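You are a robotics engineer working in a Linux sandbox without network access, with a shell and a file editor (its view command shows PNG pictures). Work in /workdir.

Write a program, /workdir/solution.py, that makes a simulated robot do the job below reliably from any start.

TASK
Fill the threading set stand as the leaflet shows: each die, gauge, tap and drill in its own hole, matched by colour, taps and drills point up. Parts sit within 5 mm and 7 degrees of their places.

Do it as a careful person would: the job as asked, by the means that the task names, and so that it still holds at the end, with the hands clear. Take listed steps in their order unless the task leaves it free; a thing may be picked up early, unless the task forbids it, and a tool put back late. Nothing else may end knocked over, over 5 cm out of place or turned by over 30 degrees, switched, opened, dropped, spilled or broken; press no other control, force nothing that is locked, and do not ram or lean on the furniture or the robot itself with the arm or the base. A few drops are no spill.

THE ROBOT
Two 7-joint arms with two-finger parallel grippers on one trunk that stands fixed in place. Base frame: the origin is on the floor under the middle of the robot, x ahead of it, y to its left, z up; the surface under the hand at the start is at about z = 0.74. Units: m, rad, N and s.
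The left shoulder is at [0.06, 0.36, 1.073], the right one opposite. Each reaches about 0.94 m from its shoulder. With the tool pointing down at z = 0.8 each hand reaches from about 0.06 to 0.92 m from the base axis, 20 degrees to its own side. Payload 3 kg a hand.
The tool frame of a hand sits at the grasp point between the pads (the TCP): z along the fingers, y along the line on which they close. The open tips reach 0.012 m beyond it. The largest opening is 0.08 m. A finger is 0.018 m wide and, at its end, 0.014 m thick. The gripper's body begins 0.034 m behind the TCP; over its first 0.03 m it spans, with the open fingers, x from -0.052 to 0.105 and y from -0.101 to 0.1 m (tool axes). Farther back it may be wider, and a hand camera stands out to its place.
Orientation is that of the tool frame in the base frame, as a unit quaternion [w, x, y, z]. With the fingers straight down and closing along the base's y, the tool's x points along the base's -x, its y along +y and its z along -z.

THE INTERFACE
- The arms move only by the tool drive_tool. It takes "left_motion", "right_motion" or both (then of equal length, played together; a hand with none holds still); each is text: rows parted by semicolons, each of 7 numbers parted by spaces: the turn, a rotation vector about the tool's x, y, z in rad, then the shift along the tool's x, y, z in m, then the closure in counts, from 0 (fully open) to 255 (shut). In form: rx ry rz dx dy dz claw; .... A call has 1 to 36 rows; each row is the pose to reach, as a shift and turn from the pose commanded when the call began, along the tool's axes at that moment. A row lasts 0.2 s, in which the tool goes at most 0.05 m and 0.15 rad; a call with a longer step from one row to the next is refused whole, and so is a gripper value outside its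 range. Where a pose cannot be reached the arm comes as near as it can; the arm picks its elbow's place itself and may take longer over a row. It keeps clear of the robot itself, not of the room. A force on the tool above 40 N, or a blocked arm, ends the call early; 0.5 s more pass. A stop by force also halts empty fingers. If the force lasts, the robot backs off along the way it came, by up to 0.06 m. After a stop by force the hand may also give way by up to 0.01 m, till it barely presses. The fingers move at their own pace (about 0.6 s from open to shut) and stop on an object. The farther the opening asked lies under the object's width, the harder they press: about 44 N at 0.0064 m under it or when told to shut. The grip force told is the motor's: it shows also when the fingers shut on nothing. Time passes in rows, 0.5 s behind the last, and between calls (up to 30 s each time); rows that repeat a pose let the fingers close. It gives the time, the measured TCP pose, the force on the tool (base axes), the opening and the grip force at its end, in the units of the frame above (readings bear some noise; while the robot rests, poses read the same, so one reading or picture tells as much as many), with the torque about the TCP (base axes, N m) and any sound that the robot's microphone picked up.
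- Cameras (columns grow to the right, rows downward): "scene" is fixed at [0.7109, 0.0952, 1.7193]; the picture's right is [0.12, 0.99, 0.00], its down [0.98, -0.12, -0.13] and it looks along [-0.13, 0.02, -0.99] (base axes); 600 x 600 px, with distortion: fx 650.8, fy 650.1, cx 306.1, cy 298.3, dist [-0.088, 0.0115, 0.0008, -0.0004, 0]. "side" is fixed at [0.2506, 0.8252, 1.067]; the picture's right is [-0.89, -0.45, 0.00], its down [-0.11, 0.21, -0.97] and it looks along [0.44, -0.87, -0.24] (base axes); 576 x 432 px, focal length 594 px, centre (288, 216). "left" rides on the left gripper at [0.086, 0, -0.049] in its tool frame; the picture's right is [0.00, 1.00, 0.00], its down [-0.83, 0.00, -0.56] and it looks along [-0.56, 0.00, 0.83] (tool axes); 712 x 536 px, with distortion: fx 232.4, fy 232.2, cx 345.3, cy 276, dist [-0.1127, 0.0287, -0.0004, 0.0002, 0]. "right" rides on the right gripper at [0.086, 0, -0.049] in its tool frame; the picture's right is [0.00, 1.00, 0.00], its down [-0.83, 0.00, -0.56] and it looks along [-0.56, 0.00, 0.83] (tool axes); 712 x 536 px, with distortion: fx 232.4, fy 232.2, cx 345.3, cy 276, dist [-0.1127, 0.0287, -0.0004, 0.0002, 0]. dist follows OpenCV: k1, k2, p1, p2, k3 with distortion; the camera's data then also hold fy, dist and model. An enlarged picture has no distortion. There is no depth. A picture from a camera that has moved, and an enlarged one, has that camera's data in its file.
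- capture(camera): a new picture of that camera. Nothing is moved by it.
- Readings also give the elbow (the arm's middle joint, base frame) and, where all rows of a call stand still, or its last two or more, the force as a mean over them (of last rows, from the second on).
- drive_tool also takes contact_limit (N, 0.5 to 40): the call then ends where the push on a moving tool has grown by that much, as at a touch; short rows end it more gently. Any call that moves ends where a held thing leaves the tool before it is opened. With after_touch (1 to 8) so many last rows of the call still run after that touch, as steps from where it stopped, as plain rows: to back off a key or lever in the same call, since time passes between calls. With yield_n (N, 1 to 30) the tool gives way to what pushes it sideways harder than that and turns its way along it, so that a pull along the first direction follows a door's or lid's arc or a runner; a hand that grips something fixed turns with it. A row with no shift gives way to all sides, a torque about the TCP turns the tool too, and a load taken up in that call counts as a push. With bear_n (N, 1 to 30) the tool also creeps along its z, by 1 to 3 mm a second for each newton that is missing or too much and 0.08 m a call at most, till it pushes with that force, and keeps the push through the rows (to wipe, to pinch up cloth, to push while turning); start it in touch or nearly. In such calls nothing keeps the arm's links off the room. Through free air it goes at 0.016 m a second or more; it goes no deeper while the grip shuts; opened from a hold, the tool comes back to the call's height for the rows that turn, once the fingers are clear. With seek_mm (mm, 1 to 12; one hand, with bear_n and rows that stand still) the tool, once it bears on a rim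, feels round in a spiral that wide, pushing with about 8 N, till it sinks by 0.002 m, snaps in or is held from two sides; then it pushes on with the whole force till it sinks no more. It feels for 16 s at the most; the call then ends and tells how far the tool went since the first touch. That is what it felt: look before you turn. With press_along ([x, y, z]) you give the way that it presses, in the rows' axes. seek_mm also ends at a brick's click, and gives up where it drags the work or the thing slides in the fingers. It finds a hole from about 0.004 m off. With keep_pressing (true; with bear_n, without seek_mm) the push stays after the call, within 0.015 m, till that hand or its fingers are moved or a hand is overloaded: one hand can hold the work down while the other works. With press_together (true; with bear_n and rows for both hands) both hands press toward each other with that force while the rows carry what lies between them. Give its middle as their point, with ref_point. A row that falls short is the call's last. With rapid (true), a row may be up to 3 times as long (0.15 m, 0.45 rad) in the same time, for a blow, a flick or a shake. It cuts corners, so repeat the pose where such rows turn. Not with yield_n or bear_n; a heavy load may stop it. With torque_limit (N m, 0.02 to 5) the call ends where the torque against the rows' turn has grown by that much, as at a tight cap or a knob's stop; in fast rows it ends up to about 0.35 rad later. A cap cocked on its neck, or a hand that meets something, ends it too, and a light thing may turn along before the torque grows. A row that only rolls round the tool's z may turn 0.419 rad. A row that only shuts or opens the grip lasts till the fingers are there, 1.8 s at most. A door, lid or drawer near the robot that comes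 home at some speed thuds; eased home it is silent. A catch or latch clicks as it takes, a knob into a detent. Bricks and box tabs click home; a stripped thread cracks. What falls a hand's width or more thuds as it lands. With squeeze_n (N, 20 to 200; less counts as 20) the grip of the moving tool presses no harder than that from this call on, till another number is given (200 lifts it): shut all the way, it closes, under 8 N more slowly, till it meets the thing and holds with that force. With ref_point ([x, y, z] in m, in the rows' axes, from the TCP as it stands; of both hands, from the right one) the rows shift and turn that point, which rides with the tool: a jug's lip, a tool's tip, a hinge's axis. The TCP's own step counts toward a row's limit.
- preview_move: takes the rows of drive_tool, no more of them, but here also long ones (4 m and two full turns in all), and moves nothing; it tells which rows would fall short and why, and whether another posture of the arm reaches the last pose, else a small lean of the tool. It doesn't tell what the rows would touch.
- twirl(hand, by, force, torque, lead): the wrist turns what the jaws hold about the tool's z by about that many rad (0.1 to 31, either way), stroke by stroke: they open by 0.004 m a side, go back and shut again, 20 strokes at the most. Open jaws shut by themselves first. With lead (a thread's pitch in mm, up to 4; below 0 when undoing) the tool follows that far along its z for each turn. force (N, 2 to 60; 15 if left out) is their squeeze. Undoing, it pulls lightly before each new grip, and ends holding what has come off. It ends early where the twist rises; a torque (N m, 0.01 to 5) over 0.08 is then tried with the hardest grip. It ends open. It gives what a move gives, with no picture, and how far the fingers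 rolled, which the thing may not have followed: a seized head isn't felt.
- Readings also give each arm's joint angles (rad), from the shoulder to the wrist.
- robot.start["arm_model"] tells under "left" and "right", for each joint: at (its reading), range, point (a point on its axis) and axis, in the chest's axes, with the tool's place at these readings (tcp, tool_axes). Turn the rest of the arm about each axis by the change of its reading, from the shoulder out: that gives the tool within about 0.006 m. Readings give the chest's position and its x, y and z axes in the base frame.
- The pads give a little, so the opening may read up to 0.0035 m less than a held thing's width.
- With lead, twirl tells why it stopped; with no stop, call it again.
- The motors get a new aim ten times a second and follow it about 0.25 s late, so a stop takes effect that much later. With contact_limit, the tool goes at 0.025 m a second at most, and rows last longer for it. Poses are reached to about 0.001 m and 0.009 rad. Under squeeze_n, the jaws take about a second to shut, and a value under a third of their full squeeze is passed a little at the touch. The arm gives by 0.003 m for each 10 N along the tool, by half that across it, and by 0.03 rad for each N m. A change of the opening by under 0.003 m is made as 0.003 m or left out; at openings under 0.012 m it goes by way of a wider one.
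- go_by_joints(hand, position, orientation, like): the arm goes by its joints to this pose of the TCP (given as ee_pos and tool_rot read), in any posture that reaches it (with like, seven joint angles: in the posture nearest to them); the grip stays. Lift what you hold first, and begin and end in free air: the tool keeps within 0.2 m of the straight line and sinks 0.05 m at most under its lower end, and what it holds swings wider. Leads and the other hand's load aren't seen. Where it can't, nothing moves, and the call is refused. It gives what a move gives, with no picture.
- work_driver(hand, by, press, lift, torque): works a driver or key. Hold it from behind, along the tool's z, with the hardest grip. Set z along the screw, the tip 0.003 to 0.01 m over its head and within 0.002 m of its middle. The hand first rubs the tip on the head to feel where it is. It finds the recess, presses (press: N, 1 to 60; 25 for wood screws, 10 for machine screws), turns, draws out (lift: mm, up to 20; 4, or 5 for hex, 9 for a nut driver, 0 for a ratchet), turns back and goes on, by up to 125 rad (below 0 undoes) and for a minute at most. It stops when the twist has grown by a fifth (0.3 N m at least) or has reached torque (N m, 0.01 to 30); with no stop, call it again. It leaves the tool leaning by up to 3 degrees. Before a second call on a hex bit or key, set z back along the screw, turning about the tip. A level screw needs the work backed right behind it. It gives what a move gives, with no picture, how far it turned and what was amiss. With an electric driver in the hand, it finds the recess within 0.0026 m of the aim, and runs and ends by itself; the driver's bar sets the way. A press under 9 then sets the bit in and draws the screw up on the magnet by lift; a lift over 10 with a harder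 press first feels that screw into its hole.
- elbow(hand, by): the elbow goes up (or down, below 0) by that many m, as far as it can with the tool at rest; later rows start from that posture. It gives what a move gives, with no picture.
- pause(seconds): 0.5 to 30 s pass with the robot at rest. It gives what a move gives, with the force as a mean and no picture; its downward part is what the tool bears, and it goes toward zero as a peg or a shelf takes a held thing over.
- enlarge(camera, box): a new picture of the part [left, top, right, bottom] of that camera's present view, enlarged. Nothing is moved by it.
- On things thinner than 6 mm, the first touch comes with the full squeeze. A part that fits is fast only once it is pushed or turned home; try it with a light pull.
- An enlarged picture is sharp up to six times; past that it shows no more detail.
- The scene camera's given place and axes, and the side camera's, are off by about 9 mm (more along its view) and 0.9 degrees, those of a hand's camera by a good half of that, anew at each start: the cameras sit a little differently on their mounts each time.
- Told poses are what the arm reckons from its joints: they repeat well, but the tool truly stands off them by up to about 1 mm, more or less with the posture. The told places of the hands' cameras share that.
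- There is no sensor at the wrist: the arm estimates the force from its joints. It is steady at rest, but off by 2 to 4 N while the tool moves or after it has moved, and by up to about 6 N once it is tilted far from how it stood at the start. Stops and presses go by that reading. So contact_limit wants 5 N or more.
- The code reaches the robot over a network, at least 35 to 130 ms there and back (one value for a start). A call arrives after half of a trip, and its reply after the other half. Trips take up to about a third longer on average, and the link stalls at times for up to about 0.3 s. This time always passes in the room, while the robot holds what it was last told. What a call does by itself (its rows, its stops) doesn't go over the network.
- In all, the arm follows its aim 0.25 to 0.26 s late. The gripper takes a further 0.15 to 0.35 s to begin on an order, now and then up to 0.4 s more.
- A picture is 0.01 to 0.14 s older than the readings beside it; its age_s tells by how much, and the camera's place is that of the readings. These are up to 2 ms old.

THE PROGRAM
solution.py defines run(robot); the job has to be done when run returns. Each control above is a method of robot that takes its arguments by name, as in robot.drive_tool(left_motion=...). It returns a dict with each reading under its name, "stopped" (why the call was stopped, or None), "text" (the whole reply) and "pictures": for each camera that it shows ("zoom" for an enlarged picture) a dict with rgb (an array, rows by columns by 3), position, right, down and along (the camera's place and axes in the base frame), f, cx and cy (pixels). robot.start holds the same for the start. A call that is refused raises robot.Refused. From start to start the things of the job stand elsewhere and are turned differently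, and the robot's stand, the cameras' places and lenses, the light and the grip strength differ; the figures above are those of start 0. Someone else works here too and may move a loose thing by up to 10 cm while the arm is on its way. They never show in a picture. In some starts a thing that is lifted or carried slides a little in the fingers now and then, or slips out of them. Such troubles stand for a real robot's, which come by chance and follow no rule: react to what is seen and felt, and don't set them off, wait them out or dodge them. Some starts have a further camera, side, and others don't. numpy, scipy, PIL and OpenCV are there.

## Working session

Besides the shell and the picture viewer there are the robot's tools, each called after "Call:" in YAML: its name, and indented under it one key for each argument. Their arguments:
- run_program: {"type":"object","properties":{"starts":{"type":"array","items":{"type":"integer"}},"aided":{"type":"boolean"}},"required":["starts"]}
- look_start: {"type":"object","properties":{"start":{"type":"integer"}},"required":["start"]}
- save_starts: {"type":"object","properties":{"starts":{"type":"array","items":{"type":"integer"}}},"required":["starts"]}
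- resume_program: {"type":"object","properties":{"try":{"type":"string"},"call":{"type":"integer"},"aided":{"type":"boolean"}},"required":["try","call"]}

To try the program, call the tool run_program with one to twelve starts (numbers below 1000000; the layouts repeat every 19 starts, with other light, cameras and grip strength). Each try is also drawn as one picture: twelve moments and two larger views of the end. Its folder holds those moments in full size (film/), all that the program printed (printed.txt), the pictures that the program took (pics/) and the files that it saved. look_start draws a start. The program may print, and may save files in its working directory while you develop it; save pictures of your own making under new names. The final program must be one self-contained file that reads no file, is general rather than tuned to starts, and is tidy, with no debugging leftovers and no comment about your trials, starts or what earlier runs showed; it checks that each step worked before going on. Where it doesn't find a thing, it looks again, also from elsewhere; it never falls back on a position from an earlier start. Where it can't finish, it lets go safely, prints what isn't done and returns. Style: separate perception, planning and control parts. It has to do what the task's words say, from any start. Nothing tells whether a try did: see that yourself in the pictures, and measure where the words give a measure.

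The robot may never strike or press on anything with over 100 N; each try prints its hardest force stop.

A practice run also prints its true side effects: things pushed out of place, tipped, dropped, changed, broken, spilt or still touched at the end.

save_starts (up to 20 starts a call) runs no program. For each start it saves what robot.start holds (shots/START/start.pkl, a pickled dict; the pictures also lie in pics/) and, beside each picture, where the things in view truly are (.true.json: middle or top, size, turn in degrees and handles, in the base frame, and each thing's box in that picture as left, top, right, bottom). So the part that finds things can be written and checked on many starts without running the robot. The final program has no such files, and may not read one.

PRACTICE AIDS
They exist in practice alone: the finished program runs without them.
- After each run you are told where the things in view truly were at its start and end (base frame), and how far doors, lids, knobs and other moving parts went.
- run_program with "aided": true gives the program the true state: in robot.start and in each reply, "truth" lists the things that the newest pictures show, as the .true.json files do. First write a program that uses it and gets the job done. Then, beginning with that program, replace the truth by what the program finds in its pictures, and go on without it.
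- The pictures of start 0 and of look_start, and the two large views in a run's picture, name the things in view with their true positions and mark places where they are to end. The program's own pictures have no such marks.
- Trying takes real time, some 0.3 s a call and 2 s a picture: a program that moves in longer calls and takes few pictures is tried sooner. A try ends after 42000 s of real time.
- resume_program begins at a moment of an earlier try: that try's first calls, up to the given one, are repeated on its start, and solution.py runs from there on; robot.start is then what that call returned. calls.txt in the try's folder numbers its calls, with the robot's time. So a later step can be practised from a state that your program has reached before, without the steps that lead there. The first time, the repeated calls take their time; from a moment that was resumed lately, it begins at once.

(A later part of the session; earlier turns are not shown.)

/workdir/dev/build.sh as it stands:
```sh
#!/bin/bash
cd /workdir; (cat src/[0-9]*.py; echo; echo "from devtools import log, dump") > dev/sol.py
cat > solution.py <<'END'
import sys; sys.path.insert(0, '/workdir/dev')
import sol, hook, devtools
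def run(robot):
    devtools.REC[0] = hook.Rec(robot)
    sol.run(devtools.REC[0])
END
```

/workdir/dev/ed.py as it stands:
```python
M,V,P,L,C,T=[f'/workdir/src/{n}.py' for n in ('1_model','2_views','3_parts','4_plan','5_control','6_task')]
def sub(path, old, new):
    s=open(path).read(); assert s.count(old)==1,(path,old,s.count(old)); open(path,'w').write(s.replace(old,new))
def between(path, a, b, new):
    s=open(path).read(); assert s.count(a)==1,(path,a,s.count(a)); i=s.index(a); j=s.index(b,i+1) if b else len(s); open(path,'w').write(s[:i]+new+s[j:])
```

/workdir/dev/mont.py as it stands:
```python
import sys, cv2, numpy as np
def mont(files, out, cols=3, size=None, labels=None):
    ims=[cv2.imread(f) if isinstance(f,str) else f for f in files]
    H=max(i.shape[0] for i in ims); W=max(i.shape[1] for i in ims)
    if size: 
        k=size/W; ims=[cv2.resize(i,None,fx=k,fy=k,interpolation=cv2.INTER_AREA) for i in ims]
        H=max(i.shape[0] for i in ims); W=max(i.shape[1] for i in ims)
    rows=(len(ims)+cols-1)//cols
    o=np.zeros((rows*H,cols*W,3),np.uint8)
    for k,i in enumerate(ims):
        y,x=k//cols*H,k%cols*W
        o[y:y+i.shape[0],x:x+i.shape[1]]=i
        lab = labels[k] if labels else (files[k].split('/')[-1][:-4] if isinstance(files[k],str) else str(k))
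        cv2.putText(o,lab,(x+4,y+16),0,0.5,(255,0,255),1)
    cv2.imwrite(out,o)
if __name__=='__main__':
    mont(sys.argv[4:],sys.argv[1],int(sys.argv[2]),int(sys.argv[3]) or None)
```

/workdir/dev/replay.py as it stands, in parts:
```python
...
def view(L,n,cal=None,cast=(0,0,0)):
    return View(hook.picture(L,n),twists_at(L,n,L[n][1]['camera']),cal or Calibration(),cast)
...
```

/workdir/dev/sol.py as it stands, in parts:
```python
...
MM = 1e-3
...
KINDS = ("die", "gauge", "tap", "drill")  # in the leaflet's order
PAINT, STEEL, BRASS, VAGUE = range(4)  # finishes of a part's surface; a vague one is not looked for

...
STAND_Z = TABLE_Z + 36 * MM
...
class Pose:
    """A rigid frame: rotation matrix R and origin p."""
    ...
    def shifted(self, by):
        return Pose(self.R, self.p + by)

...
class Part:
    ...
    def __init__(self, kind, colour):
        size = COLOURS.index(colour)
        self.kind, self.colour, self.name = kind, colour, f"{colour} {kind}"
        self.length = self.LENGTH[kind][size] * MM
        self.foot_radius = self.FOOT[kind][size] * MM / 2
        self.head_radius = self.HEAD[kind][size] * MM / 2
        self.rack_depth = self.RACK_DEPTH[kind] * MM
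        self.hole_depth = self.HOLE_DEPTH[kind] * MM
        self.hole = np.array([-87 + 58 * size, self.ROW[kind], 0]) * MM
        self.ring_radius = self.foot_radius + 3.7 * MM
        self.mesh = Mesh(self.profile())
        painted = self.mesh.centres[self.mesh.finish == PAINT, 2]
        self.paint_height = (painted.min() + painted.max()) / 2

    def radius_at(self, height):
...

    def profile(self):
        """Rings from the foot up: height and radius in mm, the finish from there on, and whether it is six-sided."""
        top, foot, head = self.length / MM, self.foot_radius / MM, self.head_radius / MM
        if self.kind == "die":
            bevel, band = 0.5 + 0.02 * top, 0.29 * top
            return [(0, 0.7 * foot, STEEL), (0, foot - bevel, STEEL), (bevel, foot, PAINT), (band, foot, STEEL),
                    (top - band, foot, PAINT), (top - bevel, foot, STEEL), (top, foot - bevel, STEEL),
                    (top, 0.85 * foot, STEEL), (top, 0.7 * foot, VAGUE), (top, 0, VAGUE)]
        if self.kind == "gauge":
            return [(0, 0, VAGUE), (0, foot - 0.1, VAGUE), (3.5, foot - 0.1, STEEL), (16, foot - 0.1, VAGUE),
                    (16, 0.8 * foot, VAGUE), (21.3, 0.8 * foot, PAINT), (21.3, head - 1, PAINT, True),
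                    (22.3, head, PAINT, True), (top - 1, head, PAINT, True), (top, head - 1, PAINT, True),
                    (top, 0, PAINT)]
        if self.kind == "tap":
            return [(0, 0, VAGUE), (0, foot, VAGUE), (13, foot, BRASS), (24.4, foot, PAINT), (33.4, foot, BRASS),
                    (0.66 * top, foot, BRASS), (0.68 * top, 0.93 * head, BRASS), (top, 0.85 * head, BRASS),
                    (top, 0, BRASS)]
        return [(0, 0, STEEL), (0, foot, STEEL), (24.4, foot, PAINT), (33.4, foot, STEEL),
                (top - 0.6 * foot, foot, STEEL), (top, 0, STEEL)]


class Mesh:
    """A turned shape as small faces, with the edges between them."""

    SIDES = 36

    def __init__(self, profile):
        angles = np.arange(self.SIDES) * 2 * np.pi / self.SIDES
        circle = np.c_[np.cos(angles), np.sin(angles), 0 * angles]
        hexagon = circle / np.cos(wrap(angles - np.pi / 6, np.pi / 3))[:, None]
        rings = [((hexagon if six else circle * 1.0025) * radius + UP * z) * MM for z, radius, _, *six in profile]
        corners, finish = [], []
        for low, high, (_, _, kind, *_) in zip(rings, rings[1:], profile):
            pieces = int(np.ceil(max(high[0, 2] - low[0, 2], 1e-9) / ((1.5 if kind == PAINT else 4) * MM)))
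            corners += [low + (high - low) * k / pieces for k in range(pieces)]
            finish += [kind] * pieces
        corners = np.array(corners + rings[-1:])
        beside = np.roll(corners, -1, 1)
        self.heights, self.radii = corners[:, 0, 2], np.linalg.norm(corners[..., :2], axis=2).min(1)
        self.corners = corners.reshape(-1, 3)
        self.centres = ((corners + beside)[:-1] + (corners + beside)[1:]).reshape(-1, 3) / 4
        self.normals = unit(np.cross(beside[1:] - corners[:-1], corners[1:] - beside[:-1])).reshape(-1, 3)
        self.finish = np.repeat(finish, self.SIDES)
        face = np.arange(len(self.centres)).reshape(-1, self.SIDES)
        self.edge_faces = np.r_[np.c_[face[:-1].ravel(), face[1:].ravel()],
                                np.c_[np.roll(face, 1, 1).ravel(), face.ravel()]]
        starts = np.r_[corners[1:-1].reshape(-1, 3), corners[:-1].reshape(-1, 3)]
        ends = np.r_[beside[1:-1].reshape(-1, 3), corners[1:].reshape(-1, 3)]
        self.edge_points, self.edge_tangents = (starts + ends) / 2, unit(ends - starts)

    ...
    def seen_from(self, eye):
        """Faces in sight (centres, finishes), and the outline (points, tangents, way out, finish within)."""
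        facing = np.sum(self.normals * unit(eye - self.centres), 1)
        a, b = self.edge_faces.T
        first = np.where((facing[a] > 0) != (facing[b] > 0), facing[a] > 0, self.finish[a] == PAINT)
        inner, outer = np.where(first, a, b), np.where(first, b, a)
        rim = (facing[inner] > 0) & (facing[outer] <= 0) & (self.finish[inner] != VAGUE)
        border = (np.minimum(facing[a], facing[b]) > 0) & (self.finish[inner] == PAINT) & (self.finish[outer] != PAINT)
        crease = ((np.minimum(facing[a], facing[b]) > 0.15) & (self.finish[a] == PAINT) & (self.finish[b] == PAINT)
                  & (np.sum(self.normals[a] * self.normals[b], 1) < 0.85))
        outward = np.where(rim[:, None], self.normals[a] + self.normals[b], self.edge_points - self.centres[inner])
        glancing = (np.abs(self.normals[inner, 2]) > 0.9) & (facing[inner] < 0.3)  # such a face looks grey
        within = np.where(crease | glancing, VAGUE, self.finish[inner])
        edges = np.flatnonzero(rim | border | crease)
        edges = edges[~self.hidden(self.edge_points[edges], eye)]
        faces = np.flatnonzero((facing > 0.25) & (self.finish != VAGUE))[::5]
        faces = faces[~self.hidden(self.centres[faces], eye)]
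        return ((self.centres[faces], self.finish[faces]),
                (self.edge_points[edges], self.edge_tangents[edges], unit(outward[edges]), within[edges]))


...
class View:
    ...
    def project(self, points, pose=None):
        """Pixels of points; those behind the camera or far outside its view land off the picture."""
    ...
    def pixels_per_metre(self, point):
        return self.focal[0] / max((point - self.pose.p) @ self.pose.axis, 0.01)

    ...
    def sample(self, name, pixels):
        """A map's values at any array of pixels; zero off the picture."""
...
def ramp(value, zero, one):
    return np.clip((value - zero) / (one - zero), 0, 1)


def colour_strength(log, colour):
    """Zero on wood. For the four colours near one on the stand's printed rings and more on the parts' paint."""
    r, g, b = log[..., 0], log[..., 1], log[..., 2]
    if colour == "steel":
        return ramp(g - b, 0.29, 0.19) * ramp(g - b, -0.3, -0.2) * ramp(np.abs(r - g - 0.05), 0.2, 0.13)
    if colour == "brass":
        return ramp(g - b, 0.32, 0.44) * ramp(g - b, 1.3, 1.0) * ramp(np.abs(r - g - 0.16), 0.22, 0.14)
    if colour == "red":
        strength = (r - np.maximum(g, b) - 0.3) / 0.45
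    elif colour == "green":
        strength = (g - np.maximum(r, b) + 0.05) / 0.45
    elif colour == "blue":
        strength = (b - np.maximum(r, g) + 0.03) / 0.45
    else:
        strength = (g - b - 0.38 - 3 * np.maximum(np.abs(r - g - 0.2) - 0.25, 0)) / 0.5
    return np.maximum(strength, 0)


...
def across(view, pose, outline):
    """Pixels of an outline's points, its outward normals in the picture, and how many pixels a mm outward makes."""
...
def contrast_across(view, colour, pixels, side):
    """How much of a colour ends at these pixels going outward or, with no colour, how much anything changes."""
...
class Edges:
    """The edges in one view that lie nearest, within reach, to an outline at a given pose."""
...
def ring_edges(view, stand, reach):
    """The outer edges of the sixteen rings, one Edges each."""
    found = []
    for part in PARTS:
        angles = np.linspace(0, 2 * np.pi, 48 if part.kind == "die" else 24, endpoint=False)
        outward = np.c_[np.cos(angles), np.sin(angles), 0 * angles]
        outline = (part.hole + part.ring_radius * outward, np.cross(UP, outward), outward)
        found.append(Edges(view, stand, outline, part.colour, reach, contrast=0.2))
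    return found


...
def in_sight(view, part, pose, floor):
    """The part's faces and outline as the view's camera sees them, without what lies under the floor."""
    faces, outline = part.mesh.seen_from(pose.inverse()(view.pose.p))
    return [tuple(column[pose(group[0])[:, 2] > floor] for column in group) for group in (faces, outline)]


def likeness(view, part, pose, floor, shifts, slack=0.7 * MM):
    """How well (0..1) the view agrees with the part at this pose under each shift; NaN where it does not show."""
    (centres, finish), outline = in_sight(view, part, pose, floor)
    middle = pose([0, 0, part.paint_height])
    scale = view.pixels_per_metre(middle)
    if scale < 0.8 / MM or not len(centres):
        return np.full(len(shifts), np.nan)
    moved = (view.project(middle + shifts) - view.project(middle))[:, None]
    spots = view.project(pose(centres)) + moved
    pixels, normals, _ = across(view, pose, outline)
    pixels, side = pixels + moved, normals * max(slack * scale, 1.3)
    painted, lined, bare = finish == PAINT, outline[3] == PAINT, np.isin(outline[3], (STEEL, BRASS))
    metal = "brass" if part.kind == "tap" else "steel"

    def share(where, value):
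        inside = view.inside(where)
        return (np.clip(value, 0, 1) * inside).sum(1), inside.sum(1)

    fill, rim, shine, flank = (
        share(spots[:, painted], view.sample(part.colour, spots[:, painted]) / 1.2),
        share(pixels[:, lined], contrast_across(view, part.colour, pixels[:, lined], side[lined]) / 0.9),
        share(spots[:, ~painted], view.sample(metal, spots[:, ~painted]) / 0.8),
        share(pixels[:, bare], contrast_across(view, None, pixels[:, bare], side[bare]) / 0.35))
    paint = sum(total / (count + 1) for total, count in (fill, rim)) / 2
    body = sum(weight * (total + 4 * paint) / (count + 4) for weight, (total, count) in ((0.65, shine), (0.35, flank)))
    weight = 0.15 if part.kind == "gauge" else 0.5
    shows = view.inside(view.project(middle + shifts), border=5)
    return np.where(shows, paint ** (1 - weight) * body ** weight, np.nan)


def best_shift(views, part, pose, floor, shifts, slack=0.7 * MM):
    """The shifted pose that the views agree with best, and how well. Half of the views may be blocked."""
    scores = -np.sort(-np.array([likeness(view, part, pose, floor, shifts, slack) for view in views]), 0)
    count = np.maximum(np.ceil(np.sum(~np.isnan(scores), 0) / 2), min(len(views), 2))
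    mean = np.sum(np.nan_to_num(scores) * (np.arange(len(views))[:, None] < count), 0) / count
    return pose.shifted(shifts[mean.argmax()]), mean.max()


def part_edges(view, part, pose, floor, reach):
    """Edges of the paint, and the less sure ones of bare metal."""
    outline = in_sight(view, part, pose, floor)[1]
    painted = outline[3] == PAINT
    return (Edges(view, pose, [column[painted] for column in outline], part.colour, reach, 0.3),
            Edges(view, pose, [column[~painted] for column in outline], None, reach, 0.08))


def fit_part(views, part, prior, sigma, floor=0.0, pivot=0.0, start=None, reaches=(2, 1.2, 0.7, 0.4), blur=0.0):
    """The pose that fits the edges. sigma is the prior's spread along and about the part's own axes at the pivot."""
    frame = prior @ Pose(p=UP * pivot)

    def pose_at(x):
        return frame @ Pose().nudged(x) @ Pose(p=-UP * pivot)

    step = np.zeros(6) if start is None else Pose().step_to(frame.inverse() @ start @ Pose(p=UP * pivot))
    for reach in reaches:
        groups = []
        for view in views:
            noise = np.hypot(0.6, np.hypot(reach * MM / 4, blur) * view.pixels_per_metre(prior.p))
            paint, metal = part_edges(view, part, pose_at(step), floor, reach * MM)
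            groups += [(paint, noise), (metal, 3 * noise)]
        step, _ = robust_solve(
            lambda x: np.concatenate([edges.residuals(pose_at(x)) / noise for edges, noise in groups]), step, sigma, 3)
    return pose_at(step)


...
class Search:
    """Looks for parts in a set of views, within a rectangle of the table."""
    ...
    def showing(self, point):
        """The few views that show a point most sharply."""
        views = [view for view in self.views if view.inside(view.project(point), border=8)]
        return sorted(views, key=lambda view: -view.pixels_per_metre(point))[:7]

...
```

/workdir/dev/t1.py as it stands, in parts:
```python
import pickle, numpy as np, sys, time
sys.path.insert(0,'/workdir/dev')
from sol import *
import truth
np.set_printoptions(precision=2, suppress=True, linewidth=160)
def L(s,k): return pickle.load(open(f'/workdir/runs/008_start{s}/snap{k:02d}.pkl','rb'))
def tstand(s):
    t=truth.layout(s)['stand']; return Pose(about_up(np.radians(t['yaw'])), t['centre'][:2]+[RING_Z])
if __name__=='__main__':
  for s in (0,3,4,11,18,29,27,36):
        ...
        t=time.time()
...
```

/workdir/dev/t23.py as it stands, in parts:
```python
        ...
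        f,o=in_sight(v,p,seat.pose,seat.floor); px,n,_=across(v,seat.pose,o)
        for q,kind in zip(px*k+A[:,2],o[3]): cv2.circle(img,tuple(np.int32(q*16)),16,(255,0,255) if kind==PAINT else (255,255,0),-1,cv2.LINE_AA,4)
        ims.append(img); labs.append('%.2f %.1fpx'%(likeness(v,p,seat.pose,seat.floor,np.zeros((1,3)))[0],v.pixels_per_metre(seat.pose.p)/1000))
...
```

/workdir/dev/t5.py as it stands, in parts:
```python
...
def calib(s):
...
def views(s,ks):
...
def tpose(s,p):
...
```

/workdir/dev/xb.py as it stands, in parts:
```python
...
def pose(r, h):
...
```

```bash
cd /workdir/dev && cat t5.py | head -30; ls ../runs/008_start0 ../runs/009_start1 ../runs/012_start5 | head -40; grep -n "PAINT\|STEEL\|BRASS\|\"steel\"\|\"brass\"\|paint" ../src/[3-6]*.py | cut -c1-170
```

```text
from t1 import *
import os
from mont import mont
def draw(v,part,pose,floor=0,img=None):
    img=v.rgb[:,:,::-1].copy() if img is None else img
    f,o=in_sight(v,part,pose,floor); px,n,_=across(v,pose,o)
    for p,k in zip(px,o[3]): cv2.circle(img,tuple(np.int32(np.clip(p,-999,9999)*16)),12,(255,0,255) if k==PAINT else (255,255,0),-1,cv2.LINE_AA,4)
    return img
def calib(s):
    fn=f'/workdir/dev/cal{s}.pkl'
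    if not os.path.exists(fn):
        T=tstand(s); out={}; st=[]
        for h,ks in (('left',range(5,16,3)),('right',range(17,28,3))):
            sights=[]
            for k in ks:
                v=View(L(s,k)); g2,sc=search_stand(v,T.p[:2],(0.03,0.03),T.yaw+np.radians(np.arange(-2,2.1,1)))
                sights.append((v.told, v.told.inverse()@fit_stand([v],g2,shift=0.02)[0]))
            def res(x):
                M=Pose().nudged(x[:6]); St=T.nudged(np.r_[x[6:8],0,0,0,x[8]])
                return np.concatenate([St.step_to(c@M@f)/([0.5*MM]*3+[0.002]*3) for c,f in sights])
            x,C=robust_solve(res,np.zeros(9),[.006]*3+[.01]*3+[.02,.02,.1]); out[h]=x[:6]; st.append(x[6:])
        x=np.mean(st,0); St=T.nudged(np.r_[x[:2],0,0,0,x[2]]); out['stand']=(St.R,St.p)
        v=View(L(s,0)); g,sc=search_stand(v,(0.68,0.05),(0.22,0.3),np.radians(np.arange(0,360,2)))
        z=View(L(s,1)); f,n=fit_stand([z],g,shift=0.02)
        out['scene']=Pose().step_to(z.told.inverse()@St@f.inverse()@z.told)
        out['cast']={h:colour_cast(View(L(s,k),Pose().nudged(out[h])),St) for h,k in (('scene',1),('left',11),('right',23))}
        pickle.dump(out,open(fn,'wb'))
    return pickle.load(open(fn,'rb'))
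def views(s,ks):
    c=calib(s); return [View(p,Pose().nudged(c[p['cam']]),c['cast'][p['cam']]) for p in (L(s,k) for k in ks)]
../runs/008_start0:
calls.txt
film
film.png
pics
printed.txt
snap00.pkl
snap00.png
snap01.pkl
snap01.png
snap02.pkl
snap02.png
snap03.pkl
snap03.png
snap04.pkl
snap04.png
snap05.pkl
snap05.png
snap06.pkl
snap06.png
snap07.pkl
snap07.png
snap08.pkl
snap08.png
snap09.pkl
snap09.png
snap10.pkl
snap10.png
snap11.pkl
snap11.png
snap12.pkl
snap12.png
snap13.pkl
snap13.png
snap14.pkl
snap14.png
snap15.pkl
snap15.png
snap16.pkl
snap16.png
../src/3_parts.py:19:    middle = pose([0, 0, part.paint_height])
../src/3_parts.py:27:    painted, lined, bare = finish == PAINT, outline[3] == PAINT, np.isin(outline[3], (STEEL, BRASS))
../src/3_parts.py:28:    metal = "brass" if part.kind == "tap" else "steel"
../src/3_parts.py:35:        share(spots[:, painted], view.sample(part.colour, spots[:, painted]) / 1.2),
../src/3_parts.py:37:        share(spots[:, ~painted], view.sample(metal, spots[:, ~painted]) / 0.8),
../src/3_parts.py:39:    paint = sum(total / (count + 1) for total, count in (fill, rim)) / 2
../src/3_parts.py:40:    body = sum(weight * (total + 4 * paint) / (count + 4) for weight, (total, count) in ((0.65, shine), (0.35, flank)))
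../src/3_parts.py:43:    return np.where(shows, paint ** (1 - weight) * body ** weight, np.nan)
../src/3_parts.py:55:    """Edges of the paint, and the less sure ones of bare metal."""
../src/3_parts.py:57:    painted = outline[3] == PAINT
../src/3_parts.py:58:    return (Edges(view, pose, [column[painted] for column in outline], part.colour, reach, 0.3),
../src/3_parts.py:59:            Edges(view, pose, [column[~painted] for column in outline], None, reach, 0.08))
../src/3_parts.py:74:            paint, metal = part_edges(view, part, pose_at(step), floor, reach * MM)
../src/3_parts.py:75:            groups += [(paint, noise), (metal, 3 * noise)]
../src/3_parts.py:120:    pose = fit_part(views, part, pose, sigma, guess.floor, part.paint_height, reaches=(1.5, 1, 0.6, 0.4), blur=blur)
../src/3_parts.py:190:    def paint_spots(self, colour, heights, count):
../src/3_parts.py:191:        paint = np.min([self.flat(colour, z) for z in heights], 0)
../src/3_parts.py:192:        return self.spots(cv2.morphologyEx(paint, cv2.MORPH_TOPHAT, np.ones((21, 21))), 0.35, count)
../src/3_parts.py:200:            spots = self.spots(cv2.filter2D(self.flat("steel", foot + part.length), -1, kernel), 0.2, 5)
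../src/3_parts.py:203:            spots = self.paint_spots(part.colour, [foot + part.paint_height + offset for offset in offsets], 8)
../src/3_parts.py:214:            views = self.showing(guess.pose([0, 0, part.paint_height]))
../src/3_parts.py:231:        paint = np.array([cv2.GaussianBlur(self.flat(part.colour, z), (0, 0), 1.5) for z in levels])
../src/3_parts.py:233:        for x, y in self.spots(cv2.morphologyEx(paint.max(0), cv2.MORPH_TOPHAT, np.ones((21, 21))), 0.35, 40):
../src/3_parts.py:234:            column = paint[:, np.abs(self.xs - x).argmin(), np.abs(self.ys - y).argmin()]
../src/3_parts.py:242:        on_edge = [lying_pose(np.array([np.cos(a), np.sin(a), 0]), seed, part.paint_height)
../src/3_parts.py:247:        """The best ways that a slender part can run through a spot of its paint."""
../src/3_parts.py:252:        painted = heights > 21 * MM if part.kind == "gauge" else np.abs(heights - part.paint_height) < 5 * MM
../src/3_parts.py:253:        metal = "brass" if part.kind == "tap" else "steel"
../src/3_parts.py:255:        for at in part.paint_height + np.arange(-20, 21, 5) * MM if part.kind == "gauge" else [part.paint_height]:
../src/3_parts.py:261:                for name, which in ((part.colour, painted), (metal, ~painted)):
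../src/3_parts.py:283:        views = self.showing(seat.pose(UP * part.paint_height))
../src/3_parts.py:310:        middle = sighting.pose(UP * part.paint_height)
../src/3_parts.py:315:        middle = sighting.pose(UP * part.paint_height)
../src/3_parts.py:318:                        or np.linalg.norm(seen.pose(UP * other.paint_height) - middle) > 12 * MM)
../src/4_plan.py:179:                eye = local(CAMERA_IN_TOOL) + UP * (60 * MM - part.paint_height)
../src/6_task.py:159:            places = [seen.pose(UP * part.paint_height) for part, seen in doubtful.items()]
../src/6_task.py:347:                self.lookout.refuted.append((part, before.pose(UP * part.paint_height)))
```

```bash
cd /workdir/dev && cp sol.py sol_old.py && python3 - <<'E'
from ed import *
sub(M,'''PAINT, STEEL, BRASS, VAGUE = range(4)  # finishes of a part's surface; a vague one is not looked for''',
'''MARK, BODY, VAGUE = range(3)  # areas of a part's surface: the telling one, the less sure one, and the rest''')
sub(M,'''        self.mesh = Mesh(self.profile())
        painted = self.mesh.centres[self.mesh.finish == PAINT, 2]
        self.paint_height = (painted.min() + painted.max()) / 2
''','''        metal = "brass" if kind == "tap" else "steel"
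        self.mark, self.body = (metal, colour) if kind == "die" else (colour, metal)
        self.mesh = Mesh(self.profile())
        marked = self.mesh.centres[self.mesh.area == MARK, 2]
        self.paint_height = (marked.min() + marked.max()) / 2
''')
between(M,'    def profile(self):','class Mesh:','''    def profile(self):
        """Rings from the foot up: height and radius in mm, the area from there on, and whether it is six-sided."""
        top, foot, head = self.length / MM, self.foot_radius / MM, self.head_radius / MM
        if self.kind == "die":
            bevel, band = 0.5 + 0.02 * top, 0.29 * top
            return [(0, 0, VAGUE), (0, 0.7 * foot, MARK), (0, 0.85 * foot, MARK), (0, foot - bevel, MARK),
                    (bevel, foot, BODY), (band, foot, VAGUE), (top - band, foot, BODY), (top - bevel, foot, MARK),
                    (top, foot - bevel, MARK), (top, 0.85 * foot, MARK), (top, 0.7 * foot, VAGUE), (top, 0, VAGUE)]
        if self.kind == "gauge":
            return [(0, 0, VAGUE), (0, foot - 0.1, VAGUE), (3.5, foot - 0.1, BODY), (16, foot - 0.1, VAGUE),
                    (16, 0.8 * foot, VAGUE), (21.3, 0.8 * foot, MARK), (21.3, head - 1, MARK, True),
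                    (22.3, head, MARK, True), (top - 1, head, MARK, True), (top, head - 1, MARK, True), (top, 0, MARK)]
        if self.kind == "tap":
            return [(0, 0, VAGUE), (0, foot, VAGUE), (13, foot, BODY), (24.4, foot, MARK), (33.4, foot, BODY),
                    (0.66 * top, foot, BODY), (0.68 * top, 0.93 * head, BODY), (top, 0.85 * head, BODY), (top, 0, BODY)]
        return [(0, 0, BODY), (0, foot, BODY), (24.4, foot, MARK), (33.4, foot, BODY),
                (top - 0.6 * foot, foot, BODY), (top, 0, BODY)]


''')
s=open(M).read(); i=s.index('class Mesh:')
t=s[i:].replace('self.finish','self.area').replace('PAINT','MARK').replace('corners, finish =','corners, areas =').replace('finish += [kind]','areas += [area]').replace('np.repeat(finish,','np.repeat(areas,').replace('(_, _, kind, *_)','(_, _, area, *_)').replace('kind == MARK','area == MARK').replace('(centres, finishes)','(centres, areas)').replace('finish within','area within')
t=t.replace('(self.area[outer] != MARK)','(self.area[outer] == BODY)')
open(M,'w').write(s[:i]+t)
between(P,'def likeness(','def best_shift(','''def likeness(view, part, pose, floor, shifts, slack=0.7 * MM):
    """How well (0..1) the view agrees with the part at this pose under each shift; NaN where it does not show."""
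    (centres, area), outline = in_sight(view, part, pose, floor)
    middle = pose([0, 0, part.paint_height])
    scale = view.pixels_per_metre(middle)
    if scale < 0.8 / MM or not len(centres):
        return np.full(len(shifts), np.nan)
    moved = (view.project(middle + shifts) - view.project(middle))[:, None]
    spots = view.project(pose(centres)) + moved
    pixels, normals, _ = across(view, pose, outline)
    pixels, side = pixels + moved, normals * max(slack * scale, 1.3)

    def share(where, value):
        inside = view.inside(where)
        return (np.clip(value, 0, 1) * inside).sum(1), inside.sum(1)

    def filled(which, colour, full):
        return share(spots[:, area == which], view.sample(colour, spots[:, area == which]) / full)

    def bounded(which, colour, full):
        edge = outline[3] == which
        return share(pixels[:, edge], contrast_across(view, colour, pixels[:, edge], side[edge]) / full)

    fill, rim = (total / (count + 1) for total, count in (filled(MARK, part.mark, 1.2), bounded(MARK, part.mark, 0.9)))
    mark = np.sqrt(fill * rim)
    shine, flank = ((total + 4 * mark) / (count + 4)
                    for total, count in (filled(BODY, part.body, 1.0), bounded(BODY, None, 0.35)))
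    weight = 0.5 if part.kind in ("tap", "drill") else 0.15
    shows = view.inside(view.project(middle + shifts), border=5)
    return np.where(shows, mark ** (1 - weight) * (0.65 * shine + 0.35 * flank) ** weight, np.nan)


''')
between(P,'def part_edges(','def fit_part(','''def part_edges(view, part, pose, floor, reach):
    """Edges of the part's mark, and the less sure ones of the rest."""
    outline = in_sight(view, part, pose, floor)[1]
    marked = outline[3] == MARK
    colour, contrast = (None, 0.15) if part.kind == "die" else (part.colour, 0.3)
    return (Edges(view, pose, [column[marked] for column in outline], colour, reach, contrast),
            Edges(view, pose, [column[~marked] for column in outline], None, reach, 0.08))


''')
sub(P,'''            paint, metal = part_edges(view, part, pose_at(step), floor, reach * MM)
            groups += [(paint, noise), (metal, 3 * noise)]''','''            mark, rest = part_edges(view, part, pose_at(step), floor, reach * MM)
            groups += [(mark, noise), (rest, 3 * noise)]''')
sub(P,'''        metal = "brass" if part.kind == "tap" else "steel"
        found = []''','''        found = []''')
sub(P,'((part.colour, painted), (metal, ~painted))','((part.mark, painted), (part.body, ~painted))')
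sub(V,'return ramp(g - b, 0.29, 0.19)','return 1.25 * ramp(g - b, 0.29, 0.19)')
sub(V,'return ramp(g - b, 0.32, 0.44)','return 1.25 * ramp(g - b, 0.32, 0.44)')
sub(P,'-1, kernel), 0.2, 5)','-1, kernel), 0.25, 5)')
sub(V,'near one on the stand\'s printed rings and more on the parts\' paint.','near one on the stand\'s printed rings and more on the parts.')
E
sed -i 's/k==PAINT/k==MARK/; s/kind==PAINT/kind==MARK/' dv.py t5.py t23.py
sed -i "s/return \[View(p,Pose().nudged(c\[p\['cam'\]\]),c\['cast'\]/return [View(p,np.zeros((7,6)),Calibration(c[p['cam']]),c['cast']/" t5.py
bash build.sh; python3 t22.py 013_start1 0 1 3 5 9 11; python3 t12.py 0 3 4 11 18 27 29 36
```

```text
[74, 276, 504, 645, 768, 889, 1052, 1170, 1548, 2059, 2235, 2508]
74 43 miss 0.36 [631.19  14.41 776.6 ] 2.9059 [ 0.96 -5.47 -2.06  1.71 -0.22 -4.41] [-1.02  2.05 -1.26 -2.5   6.76  0.43  0.25]
  score 0.14  0.29  0.15  0.17  0.36  0.20  0.21  0.21  0.50  0.12  0.16  0.19  0.30  0.12  0.13  0.11 
  lean  11.5   7.7   7.5   0.0   4.2   2.3   2.3   2.3   1.5   2.1   2.1   2.1   2.1   2.1   2.1   2.1 
  off    2.7   3.1   3.7   1.4   1.0   1.0   1.2   1.2   4.6   1.2   1.0   1.0   1.2   1.2   1.2   1.5 
276 43 miss 0.27 [631.16  14.41 776.6 ] 2.905 [ 0.93 -5.19 -2.25  1.72 -0.93 -3.61] [-1.26  2.52 -1.34 -2.4   6.96  0.35  0.17]
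  score 0.88* 0.24  0.15  0.90* 0.32  0.22  0.23  0.23  0.37  0.16  0.16  0.17  0.25  0.12  0.17  0.12 
  lean   2.7   6.9   7.5   2.0   4.4   2.3   2.3   2.3   3.3   2.1   2.1   2.1   2.1   2.1   2.1   2.1 
  off    1.1   2.5   3.2   0.7   1.7   1.0   1.7   1.1   1.7   1.2   1.0   1.2   1.7   1.0   1.0   1.2 
645 45 miss 0.26 [631.12  14.34 776.6 ] 2.9041 [ 1.22 -5.2  -2.19  1.66 -1.39 -2.98] [-1.29  1.99 -1.43 -2.84  7.12  1.09  0.09]
  score 0.87* 0.70  0.13  0.89* 0.29  0.23  0.22  0.24  0.41  0.18  0.15  0.18  0.28  0.14  0.17  0.16 
  lean   2.9   6.4   7.5   1.7   2.3   2.3   2.3   2.3   4.8   2.1   2.1   2.1   2.1   2.1   2.1   2.1 
  off    1.0   2.4   3.7   0.6   1.2   1.2   1.7   1.2   1.2   1.2   1.0   1.0   0.8   1.0   1.0   1.0 
889 43 miss 0.23 [631.19  14.58 776.6 ] 2.9045 [ 0.92 -5.27 -2.14  1.77 -0.99 -3.12] [-1.74  2.25 -0.75 -2.28  7.25  0.02 -0.01]
  score 0.89* 0.67  0.93* 0.91* 0.35  0.23  0.22  0.23  0.41  0.14  0.16  0.17  0.25  0.13  0.17  0.13 
  lean   2.8   5.0   2.9   1.6   2.3   2.3   2.3   2.3   4.2   2.1   2.1   2.1   2.1   2.1   2.1   2.1 
  off    1.1   2.3   1.9   0.6   2.2   1.0   1.7   1.2   1.1   1.0   1.0   1.0   1.2   1.0   1.0   1.2 
2059 45 miss 0.28 [631.27  13.54 776.6 ] 2.9055 [ 0.38 -5.12 -1.98  1.93  0.8  -5.34] [-1.11  2.88  0.27 -3.1   6.86  0.29  0.43]
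  score 0.86* 0.75  0.92* 0.89* 0.97* 0.80* 0.88* 0.94* 0.64* 0.63* 0.71* 0.72* 0.74* 0.73* 0.69* 0.75*
  lean   2.7   3.6   1.7   1.4   1.7   1.9   0.9   2.6   0.8   0.4   0.2   0.5   0.3   0.4   0.3   0.2 
  off    1.0   0.8   2.1   0.7   2.1   2.3   1.5   2.7   0.6   0.9   0.5   0.5   0.5   0.5   0.8   0.4 
2508 43 miss 0.29 [631.32  14.2  776.6 ] 2.9059 [ 0.39 -5.23 -2.05  1.78  0.52 -5.57] [-1.24  2.25 -0.81 -2.79  7.04  0.08  0.38]
  score 0.85* 0.76* 0.93* 0.87* 0.96* 0.81* 0.89* 0.94* 0.64* 0.64* 0.68* 0.71* 0.71* 0.75* 0.71* 0.73*
  lean   2.8   3.4   0.5   1.3   1.7   1.9   1.0   2.7   2.1   0.4   0.1   0.3   2.6   0.3   0.3   0.9 
  off    1.1   0.8   2.1   0.7   2.0   2.2   1.5   2.8   1.4   0.8   0.6   0.4   0.8   0.5   0.8   0.9 
0 5.9 0.89 0.71 0.81 0.86 0.98(0) 0.88(8) 0.93(0) 0.89(-1) 0.75 0.72 0.86 0.78 0.82 0.74 0.80 0.81 0.84
3 7.8 0.81 yellow die [ 210.42 -158.19    0.23] [0. 0. 1.] 0.71 0.76 0.92 0.98(11) 0.81(2) 0.94 red gauge [-1.42  1.45 -0.15] [0. 0. 1.](1) 0.90 green gauge [  5.39 -39.17  11.45] [-0.14  0.99  0.01](-27) 0.76 0.75 0.80 0.79 0.84 0.74 0.77 red drill [-1.04  1.93 -0.47] [ 0. -0.  1.] 0.84 0.937
4 6.5 0.84 yellow die [ 178.16 -155.13    1.11] [ 0. -0.  1.] 0.64 blue die [ 149.58 -586.13   -1.05] [ 0. -0.  1.] 0.72 0.74 0.99(7) 0.82(8) 0.93(2) 0.67(13) 0.73 0.74 0.81 0.86 0.83 0.74 0.77 0.73 0.825
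11 7.2 0.73 0.70 0.68 0.82 0.97(-12) 0.78(7) 0.93(-1) 0.89(1) 0.75 0.72 0.76 0.76 0.78 0.73 0.76 0.78 0.947
18 7.3 0.82 yellow die [ 152.97 -155.35    0.94] [0. 0. 1.] 0.57 0.69 0.63 0.98(-9) 0.77(8) 0.93(2) 0.89(0) 0.74 0.74 0.81 0.79 0.79 0.69 0.79 0.82 0.953
27 10.4 0.76 0.79 0.88 0.89 0.99(-2) 0.85(-3) 0.93(3) 0.86(3) 0.60 yellow tap [-29.82  -3.15  47.38] [ 0.98  0.09 -0.19] 0.80 0.81 0.87 0.51 yellow drill [-274.65 -169.46   31.84] [ 0.3   0.95 -0.08] blue drill none red drill none green drill none 0.828
29 8.6 0.76 yellow die [ 206.26 -165.26    0.83] [-0.  0.  1.] 0.57 0.64 0.68 0.99(-3) 0.81(10) 0.94(0) 0.84(2) 0.71 0.68 0.75 0.69 0.81 0.75 0.61 red drill [  73.2  -143.48   13.9 ] [-0.99 -0.11  0.08] 0.75 0.943
36 5.7 0.69 yellow die [ 121.72 -118.93    0.84] [-0.  0.  1.] 0.65 0.70 0.68 0.98(2) 0.81(9) 0.92(-1) 0.92(0) 0.71 0.67 0.80 0.83 0.82 0.77 0.81 0.66 0.889
```

```bash
cd /workdir/dev && cat > t25.py <<'E'
from t5 import *
ims=[];labs=[]
for s,off in ((3,(210.4,-158.2)),(18,(153,-155.3)),(29,None),(36,None)):
    V=views(s,[k for k in range(28) if k not in (0,4,7,10,13,16,19,22,25)]); St=Pose(*calib(s)['stand'])
    S=Search(V,St.p[:2]-[0.35,0.45],St.p[:2]+[0.3,0.45],St,Pose())
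    for p,o in ((PARTS[0],off),(PARTS[0],None),(PARTS[1],None)):
        P,fl=tpose(s,p); P=P.shifted(np.r_[o or (0,0),0]/1000)
        for v in S.showing(P.p)[:2]:
            c=v.project(P(UP*p.length/2)); h=int(v.pixels_per_metre(P.p)*(p.foot_radius+9*MM))
            k=200/(2*h); A=np.array([[k,0,100-k*c[0]],[0,k,100-k*c[1]]])
            img=cv2.warpAffine(v.rgb[:,:,::-1].copy(),A,(200,200),flags=cv2.INTER_CUBIC)
            m=cv2.warpAffine(np.uint8(np.clip(v.map('steel')/5,0,255)),A,(200,200))
            ims.append(np.vstack([img,cv2.cvtColor(m,cv2.COLOR_GRAY2BGR)])[:,:]); labs.append('%.2f'%likeness(v,p,P,fl,np.zeros((1,3)))[0])
mont(ims[:18],'/workdir/v/a.png',6,None,labs)
E
python3 t25.py
```

```text
(no output)
```

View /workdir/v/a.png

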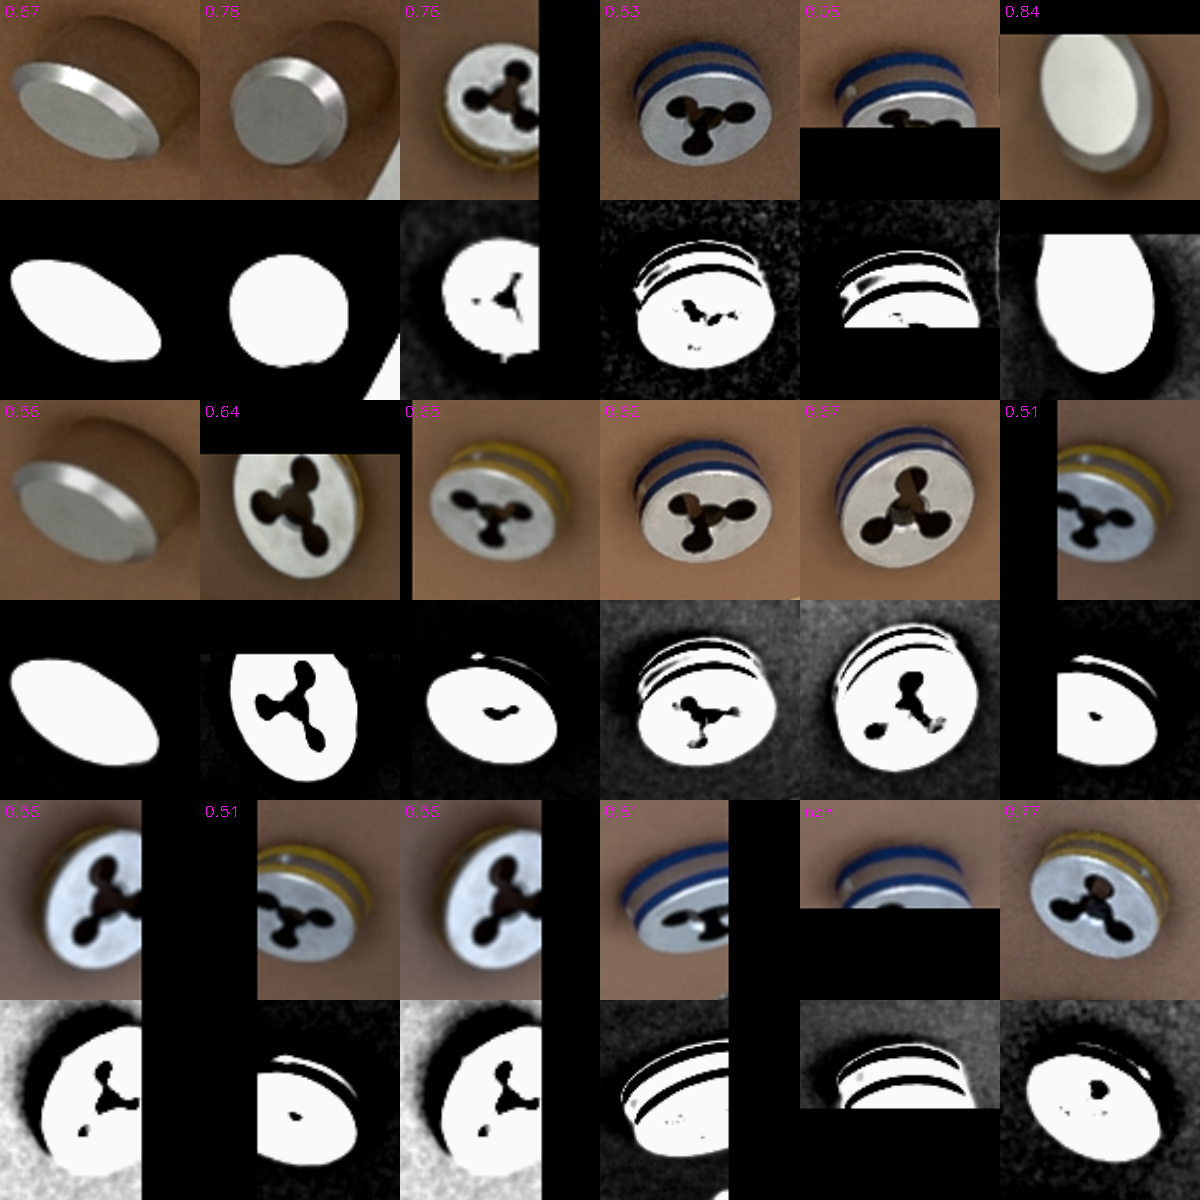

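```bash
cd /workdir/dev && python3 - <<'E'
from ed import *
sub(P,'''    fill, rim = (total / (count + 1) for total, count in (filled(MARK, part.mark, 1.2), bounded(MARK, part.mark, 0.9)))
''','''    edge = bounded(MARK, None, 0.45) if part.kind == "die" else bounded(MARK, part.mark, 0.9)
    fill, rim = (total / (count + 1) for total, count in (filled(MARK, part.mark, 1.2), edge))
''')
sub(P,'''        edge = outline[3] == which
        return share(pixels[:, edge], contrast_across(view, colour, pixels[:, edge], side[edge]) / full)''','''        along = outline[3] == which
        return share(pixels[:, along], contrast_across(view, colour, pixels[:, along], side[along]) / full)''')
sub(P,'''    weight = 0.5 if part.kind in ("tap", "drill") else 0.15
''','''    shaded = part.kind == "die" and floor == STAND_Z  # in its hole a die's band is too dark to tell
    weight = 0.15 if part.kind == "gauge" or shaded else 0.5
''')
sub(P,'(0.65 * shine + 0.35 * flank)','(0.75 * shine + 0.25 * flank)')
E
bash build.sh; python3 t22.py 013_start1 0 1 3 5 9 11 | cut -c1-100; python3 t12.py 0 3 4 11 18 27 29 36
```

```text
[74, 276, 504, 645, 768, 889, 1052, 1170, 1548, 2059, 2235, 2508]
74 43 miss 0.36 [631.19  14.41 776.6 ] 2.9059 [ 0.96 -5.47 -2.06  1.71 -0.22 -4.41] [-1.02  2.05 -1.
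  score 0.28  0.48  0.34  0.37  0.36  0.20  0.21  0.21  0.33  0.11  0.15  0.18  0.33  0.12  0.13  0.
  lean  11.5  15.3   2.7   2.9   4.2   2.3   2.3   2.3   1.7   2.1   2.1   2.1   2.5   2.1   2.1   2
  off    2.7   2.6   0.3   0.6   1.0   1.0   1.2   1.2   2.0   1.2   1.0   1.0   2.7   1.2   1.2   1
276 43 miss 0.27 [631.16  14.41 776.6 ] 2.905 [ 0.93 -5.19 -2.25  1.72 -0.93 -3.61] [-1.26  2.52 -1.
  score 0.90* 0.49  0.30  0.95* 0.32  0.22  0.23  0.23  0.41  0.15  0.15  0.17  0.25  0.12  0.17  0.
  lean   2.7  16.6   6.4   1.9   4.4   2.3   2.3   2.3   4.5   2.1   2.1   2.1   2.1   2.1   2.1   2
  off    1.1   2.7   2.9   0.7   1.7   1.0   1.7   1.1   2.2   1.2   1.0   1.2   1.7   1.0   1.0   1
645 45 miss 0.26 [631.12  14.34 776.6 ] 2.9041 [ 1.22 -5.2  -2.19  1.66 -1.39 -2.98] [-1.29  1.99 -1
  score 0.89* 0.95* 0.28  0.94* 0.29  0.23  0.22  0.24  0.43  0.18  0.14  0.17  0.27  0.14  0.16  0.
  lean   2.9   2.7   8.4   1.7   2.3   2.3   2.3   2.3   4.8   2.1   2.1   2.1   2.1   2.1   2.1   2
  off    1.0   0.8   3.3   0.6   1.2   1.2   1.7   1.2   1.2   1.2   1.0   1.0   0.8   1.0   1.0   1
889 43 miss 0.23 [631.19  14.58 776.6 ] 2.9045 [ 0.92 -5.27 -2.14  1.77 -0.99 -3.12] [-1.74  2.25 -0
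  score 0.90* 0.94* 0.96* 0.95* 0.35  0.23  0.22  0.23  0.42  0.14  0.15  0.17  0.25  0.12  0.16  0.
  lean   2.9   2.8   2.1   1.6   2.3   2.3   2.3   2.3   4.2   2.1   2.1   2.1   2.1   2.1   2.1   2
  off    1.1   0.9   1.0   0.6   2.2   1.0   1.7   1.2   1.1   1.0   1.0   1.0   1.7   1.0   1.0   1
2059 45 miss 0.28 [631.27  13.54 776.6 ] 2.9055 [ 0.38 -5.12 -1.98  1.93  0.8  -5.34] [-1.11  2.88  
  score 0.89* 0.94* 0.93* 0.95* 0.97* 0.80* 0.88* 0.94* 0.63* 0.61* 0.71* 0.71* 0.74* 0.73* 0.69* 0.
  lean   2.7   3.2   1.7   1.4   1.7   1.9   0.9   2.6   0.8   0.4   0.2   0.5   0.3   0.4   0.3   0
  off    1.0   0.8   2.1   0.7   2.1   2.3   1.5   2.7   0.6   0.9   0.5   0.5   0.5   0.5   0.8   0
2508 43 miss 0.29 [631.32  14.2  776.6 ] 2.9059 [ 0.39 -5.23 -2.05  1.78  0.52 -5.57] [-1.24  2.25 -
  score 0.89* 0.93* 0.93* 0.94* 0.96* 0.81* 0.89* 0.94* 0.63* 0.63* 0.67* 0.70* 0.71* 0.75* 0.72* 0.
  lean   2.8   3.2   1.9   1.3   1.7   1.9   1.0   2.7   2.1   0.4   0.1   0.3   2.6   0.3   0.3   0
  off    1.1   0.8   2.1   0.7   2.0   2.2   1.5   2.8   1.4   0.8   0.6   0.4   0.8   0.5   0.8   0
0 4.2 0.94 0.96 0.95 0.97 0.98(0) 0.88(8) 0.93(0) 0.89(-1) 0.73 0.71 0.85 0.77 0.82 0.73 0.79 0.82 0.84
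3 5.7 0.63 yellow die [ 210.42 -158.18    0.23] [0. 0. 1.] 0.94 0.96 0.96 0.98(11) 0.81(2) 0.94 red gauge [-1.42  1.45 -0.15] [0. 0. 1.](1) 0.90 green gauge [  5.39 -39.17  11.45] [-0.14  0.99  0.01](-27) 0.75 0.73 0.79 0.79 0.84 0.74 0.77 red drill [-1.04  1.93 -0.47] [ 0. -0.  1.] 0.84 0.937
4 4.5 0.90 0.94 0.95 0.97 0.99(7) 0.82(8) 0.93(2) 0.67(13) 0.72 0.72 0.81 0.86 0.84 0.73 0.77 0.75 0.825
11 4.2 0.91 0.92 0.93 0.96 0.97(-12) 0.78(7) 0.93(-1) 0.89(1) 0.74 0.71 0.76 0.76 0.78 0.74 0.76 0.78 0.947
18 4.5 0.93 0.91 0.95 0.95 0.98(-9) 0.77(8) 0.93(2) 0.89(0) 0.73 0.73 0.80 0.78 0.79 0.70 0.79 0.83 0.953
27 8.0 0.91 0.93 0.96 0.96 0.99(-2) 0.85(-3) 0.93(3) 0.86(3) 0.62 yellow tap [-29.82  -3.15  47.38] [ 0.98  0.09 -0.19] 0.79 0.80 0.87 0.51 yellow drill [-274.65 -169.46   31.84] [ 0.3   0.95 -0.08] blue drill none red drill none green drill none 0.828
29 4.9 0.94 0.94 0.92 0.96 0.99(-3) 0.81(10) 0.94(0) 0.84(2) 0.70 0.67 0.74 0.69 0.81 0.76 0.63 red drill [  73.2  -143.48   13.9 ] [-0.99 -0.11  0.08] 0.76 0.943
36 4.2 0.94 0.92 0.95 0.95 0.98(2) 0.81(9) 0.92(-1) 0.92(0) 0.70 0.64 0.79 0.82 0.82 0.77 0.81 0.66 0.889
```

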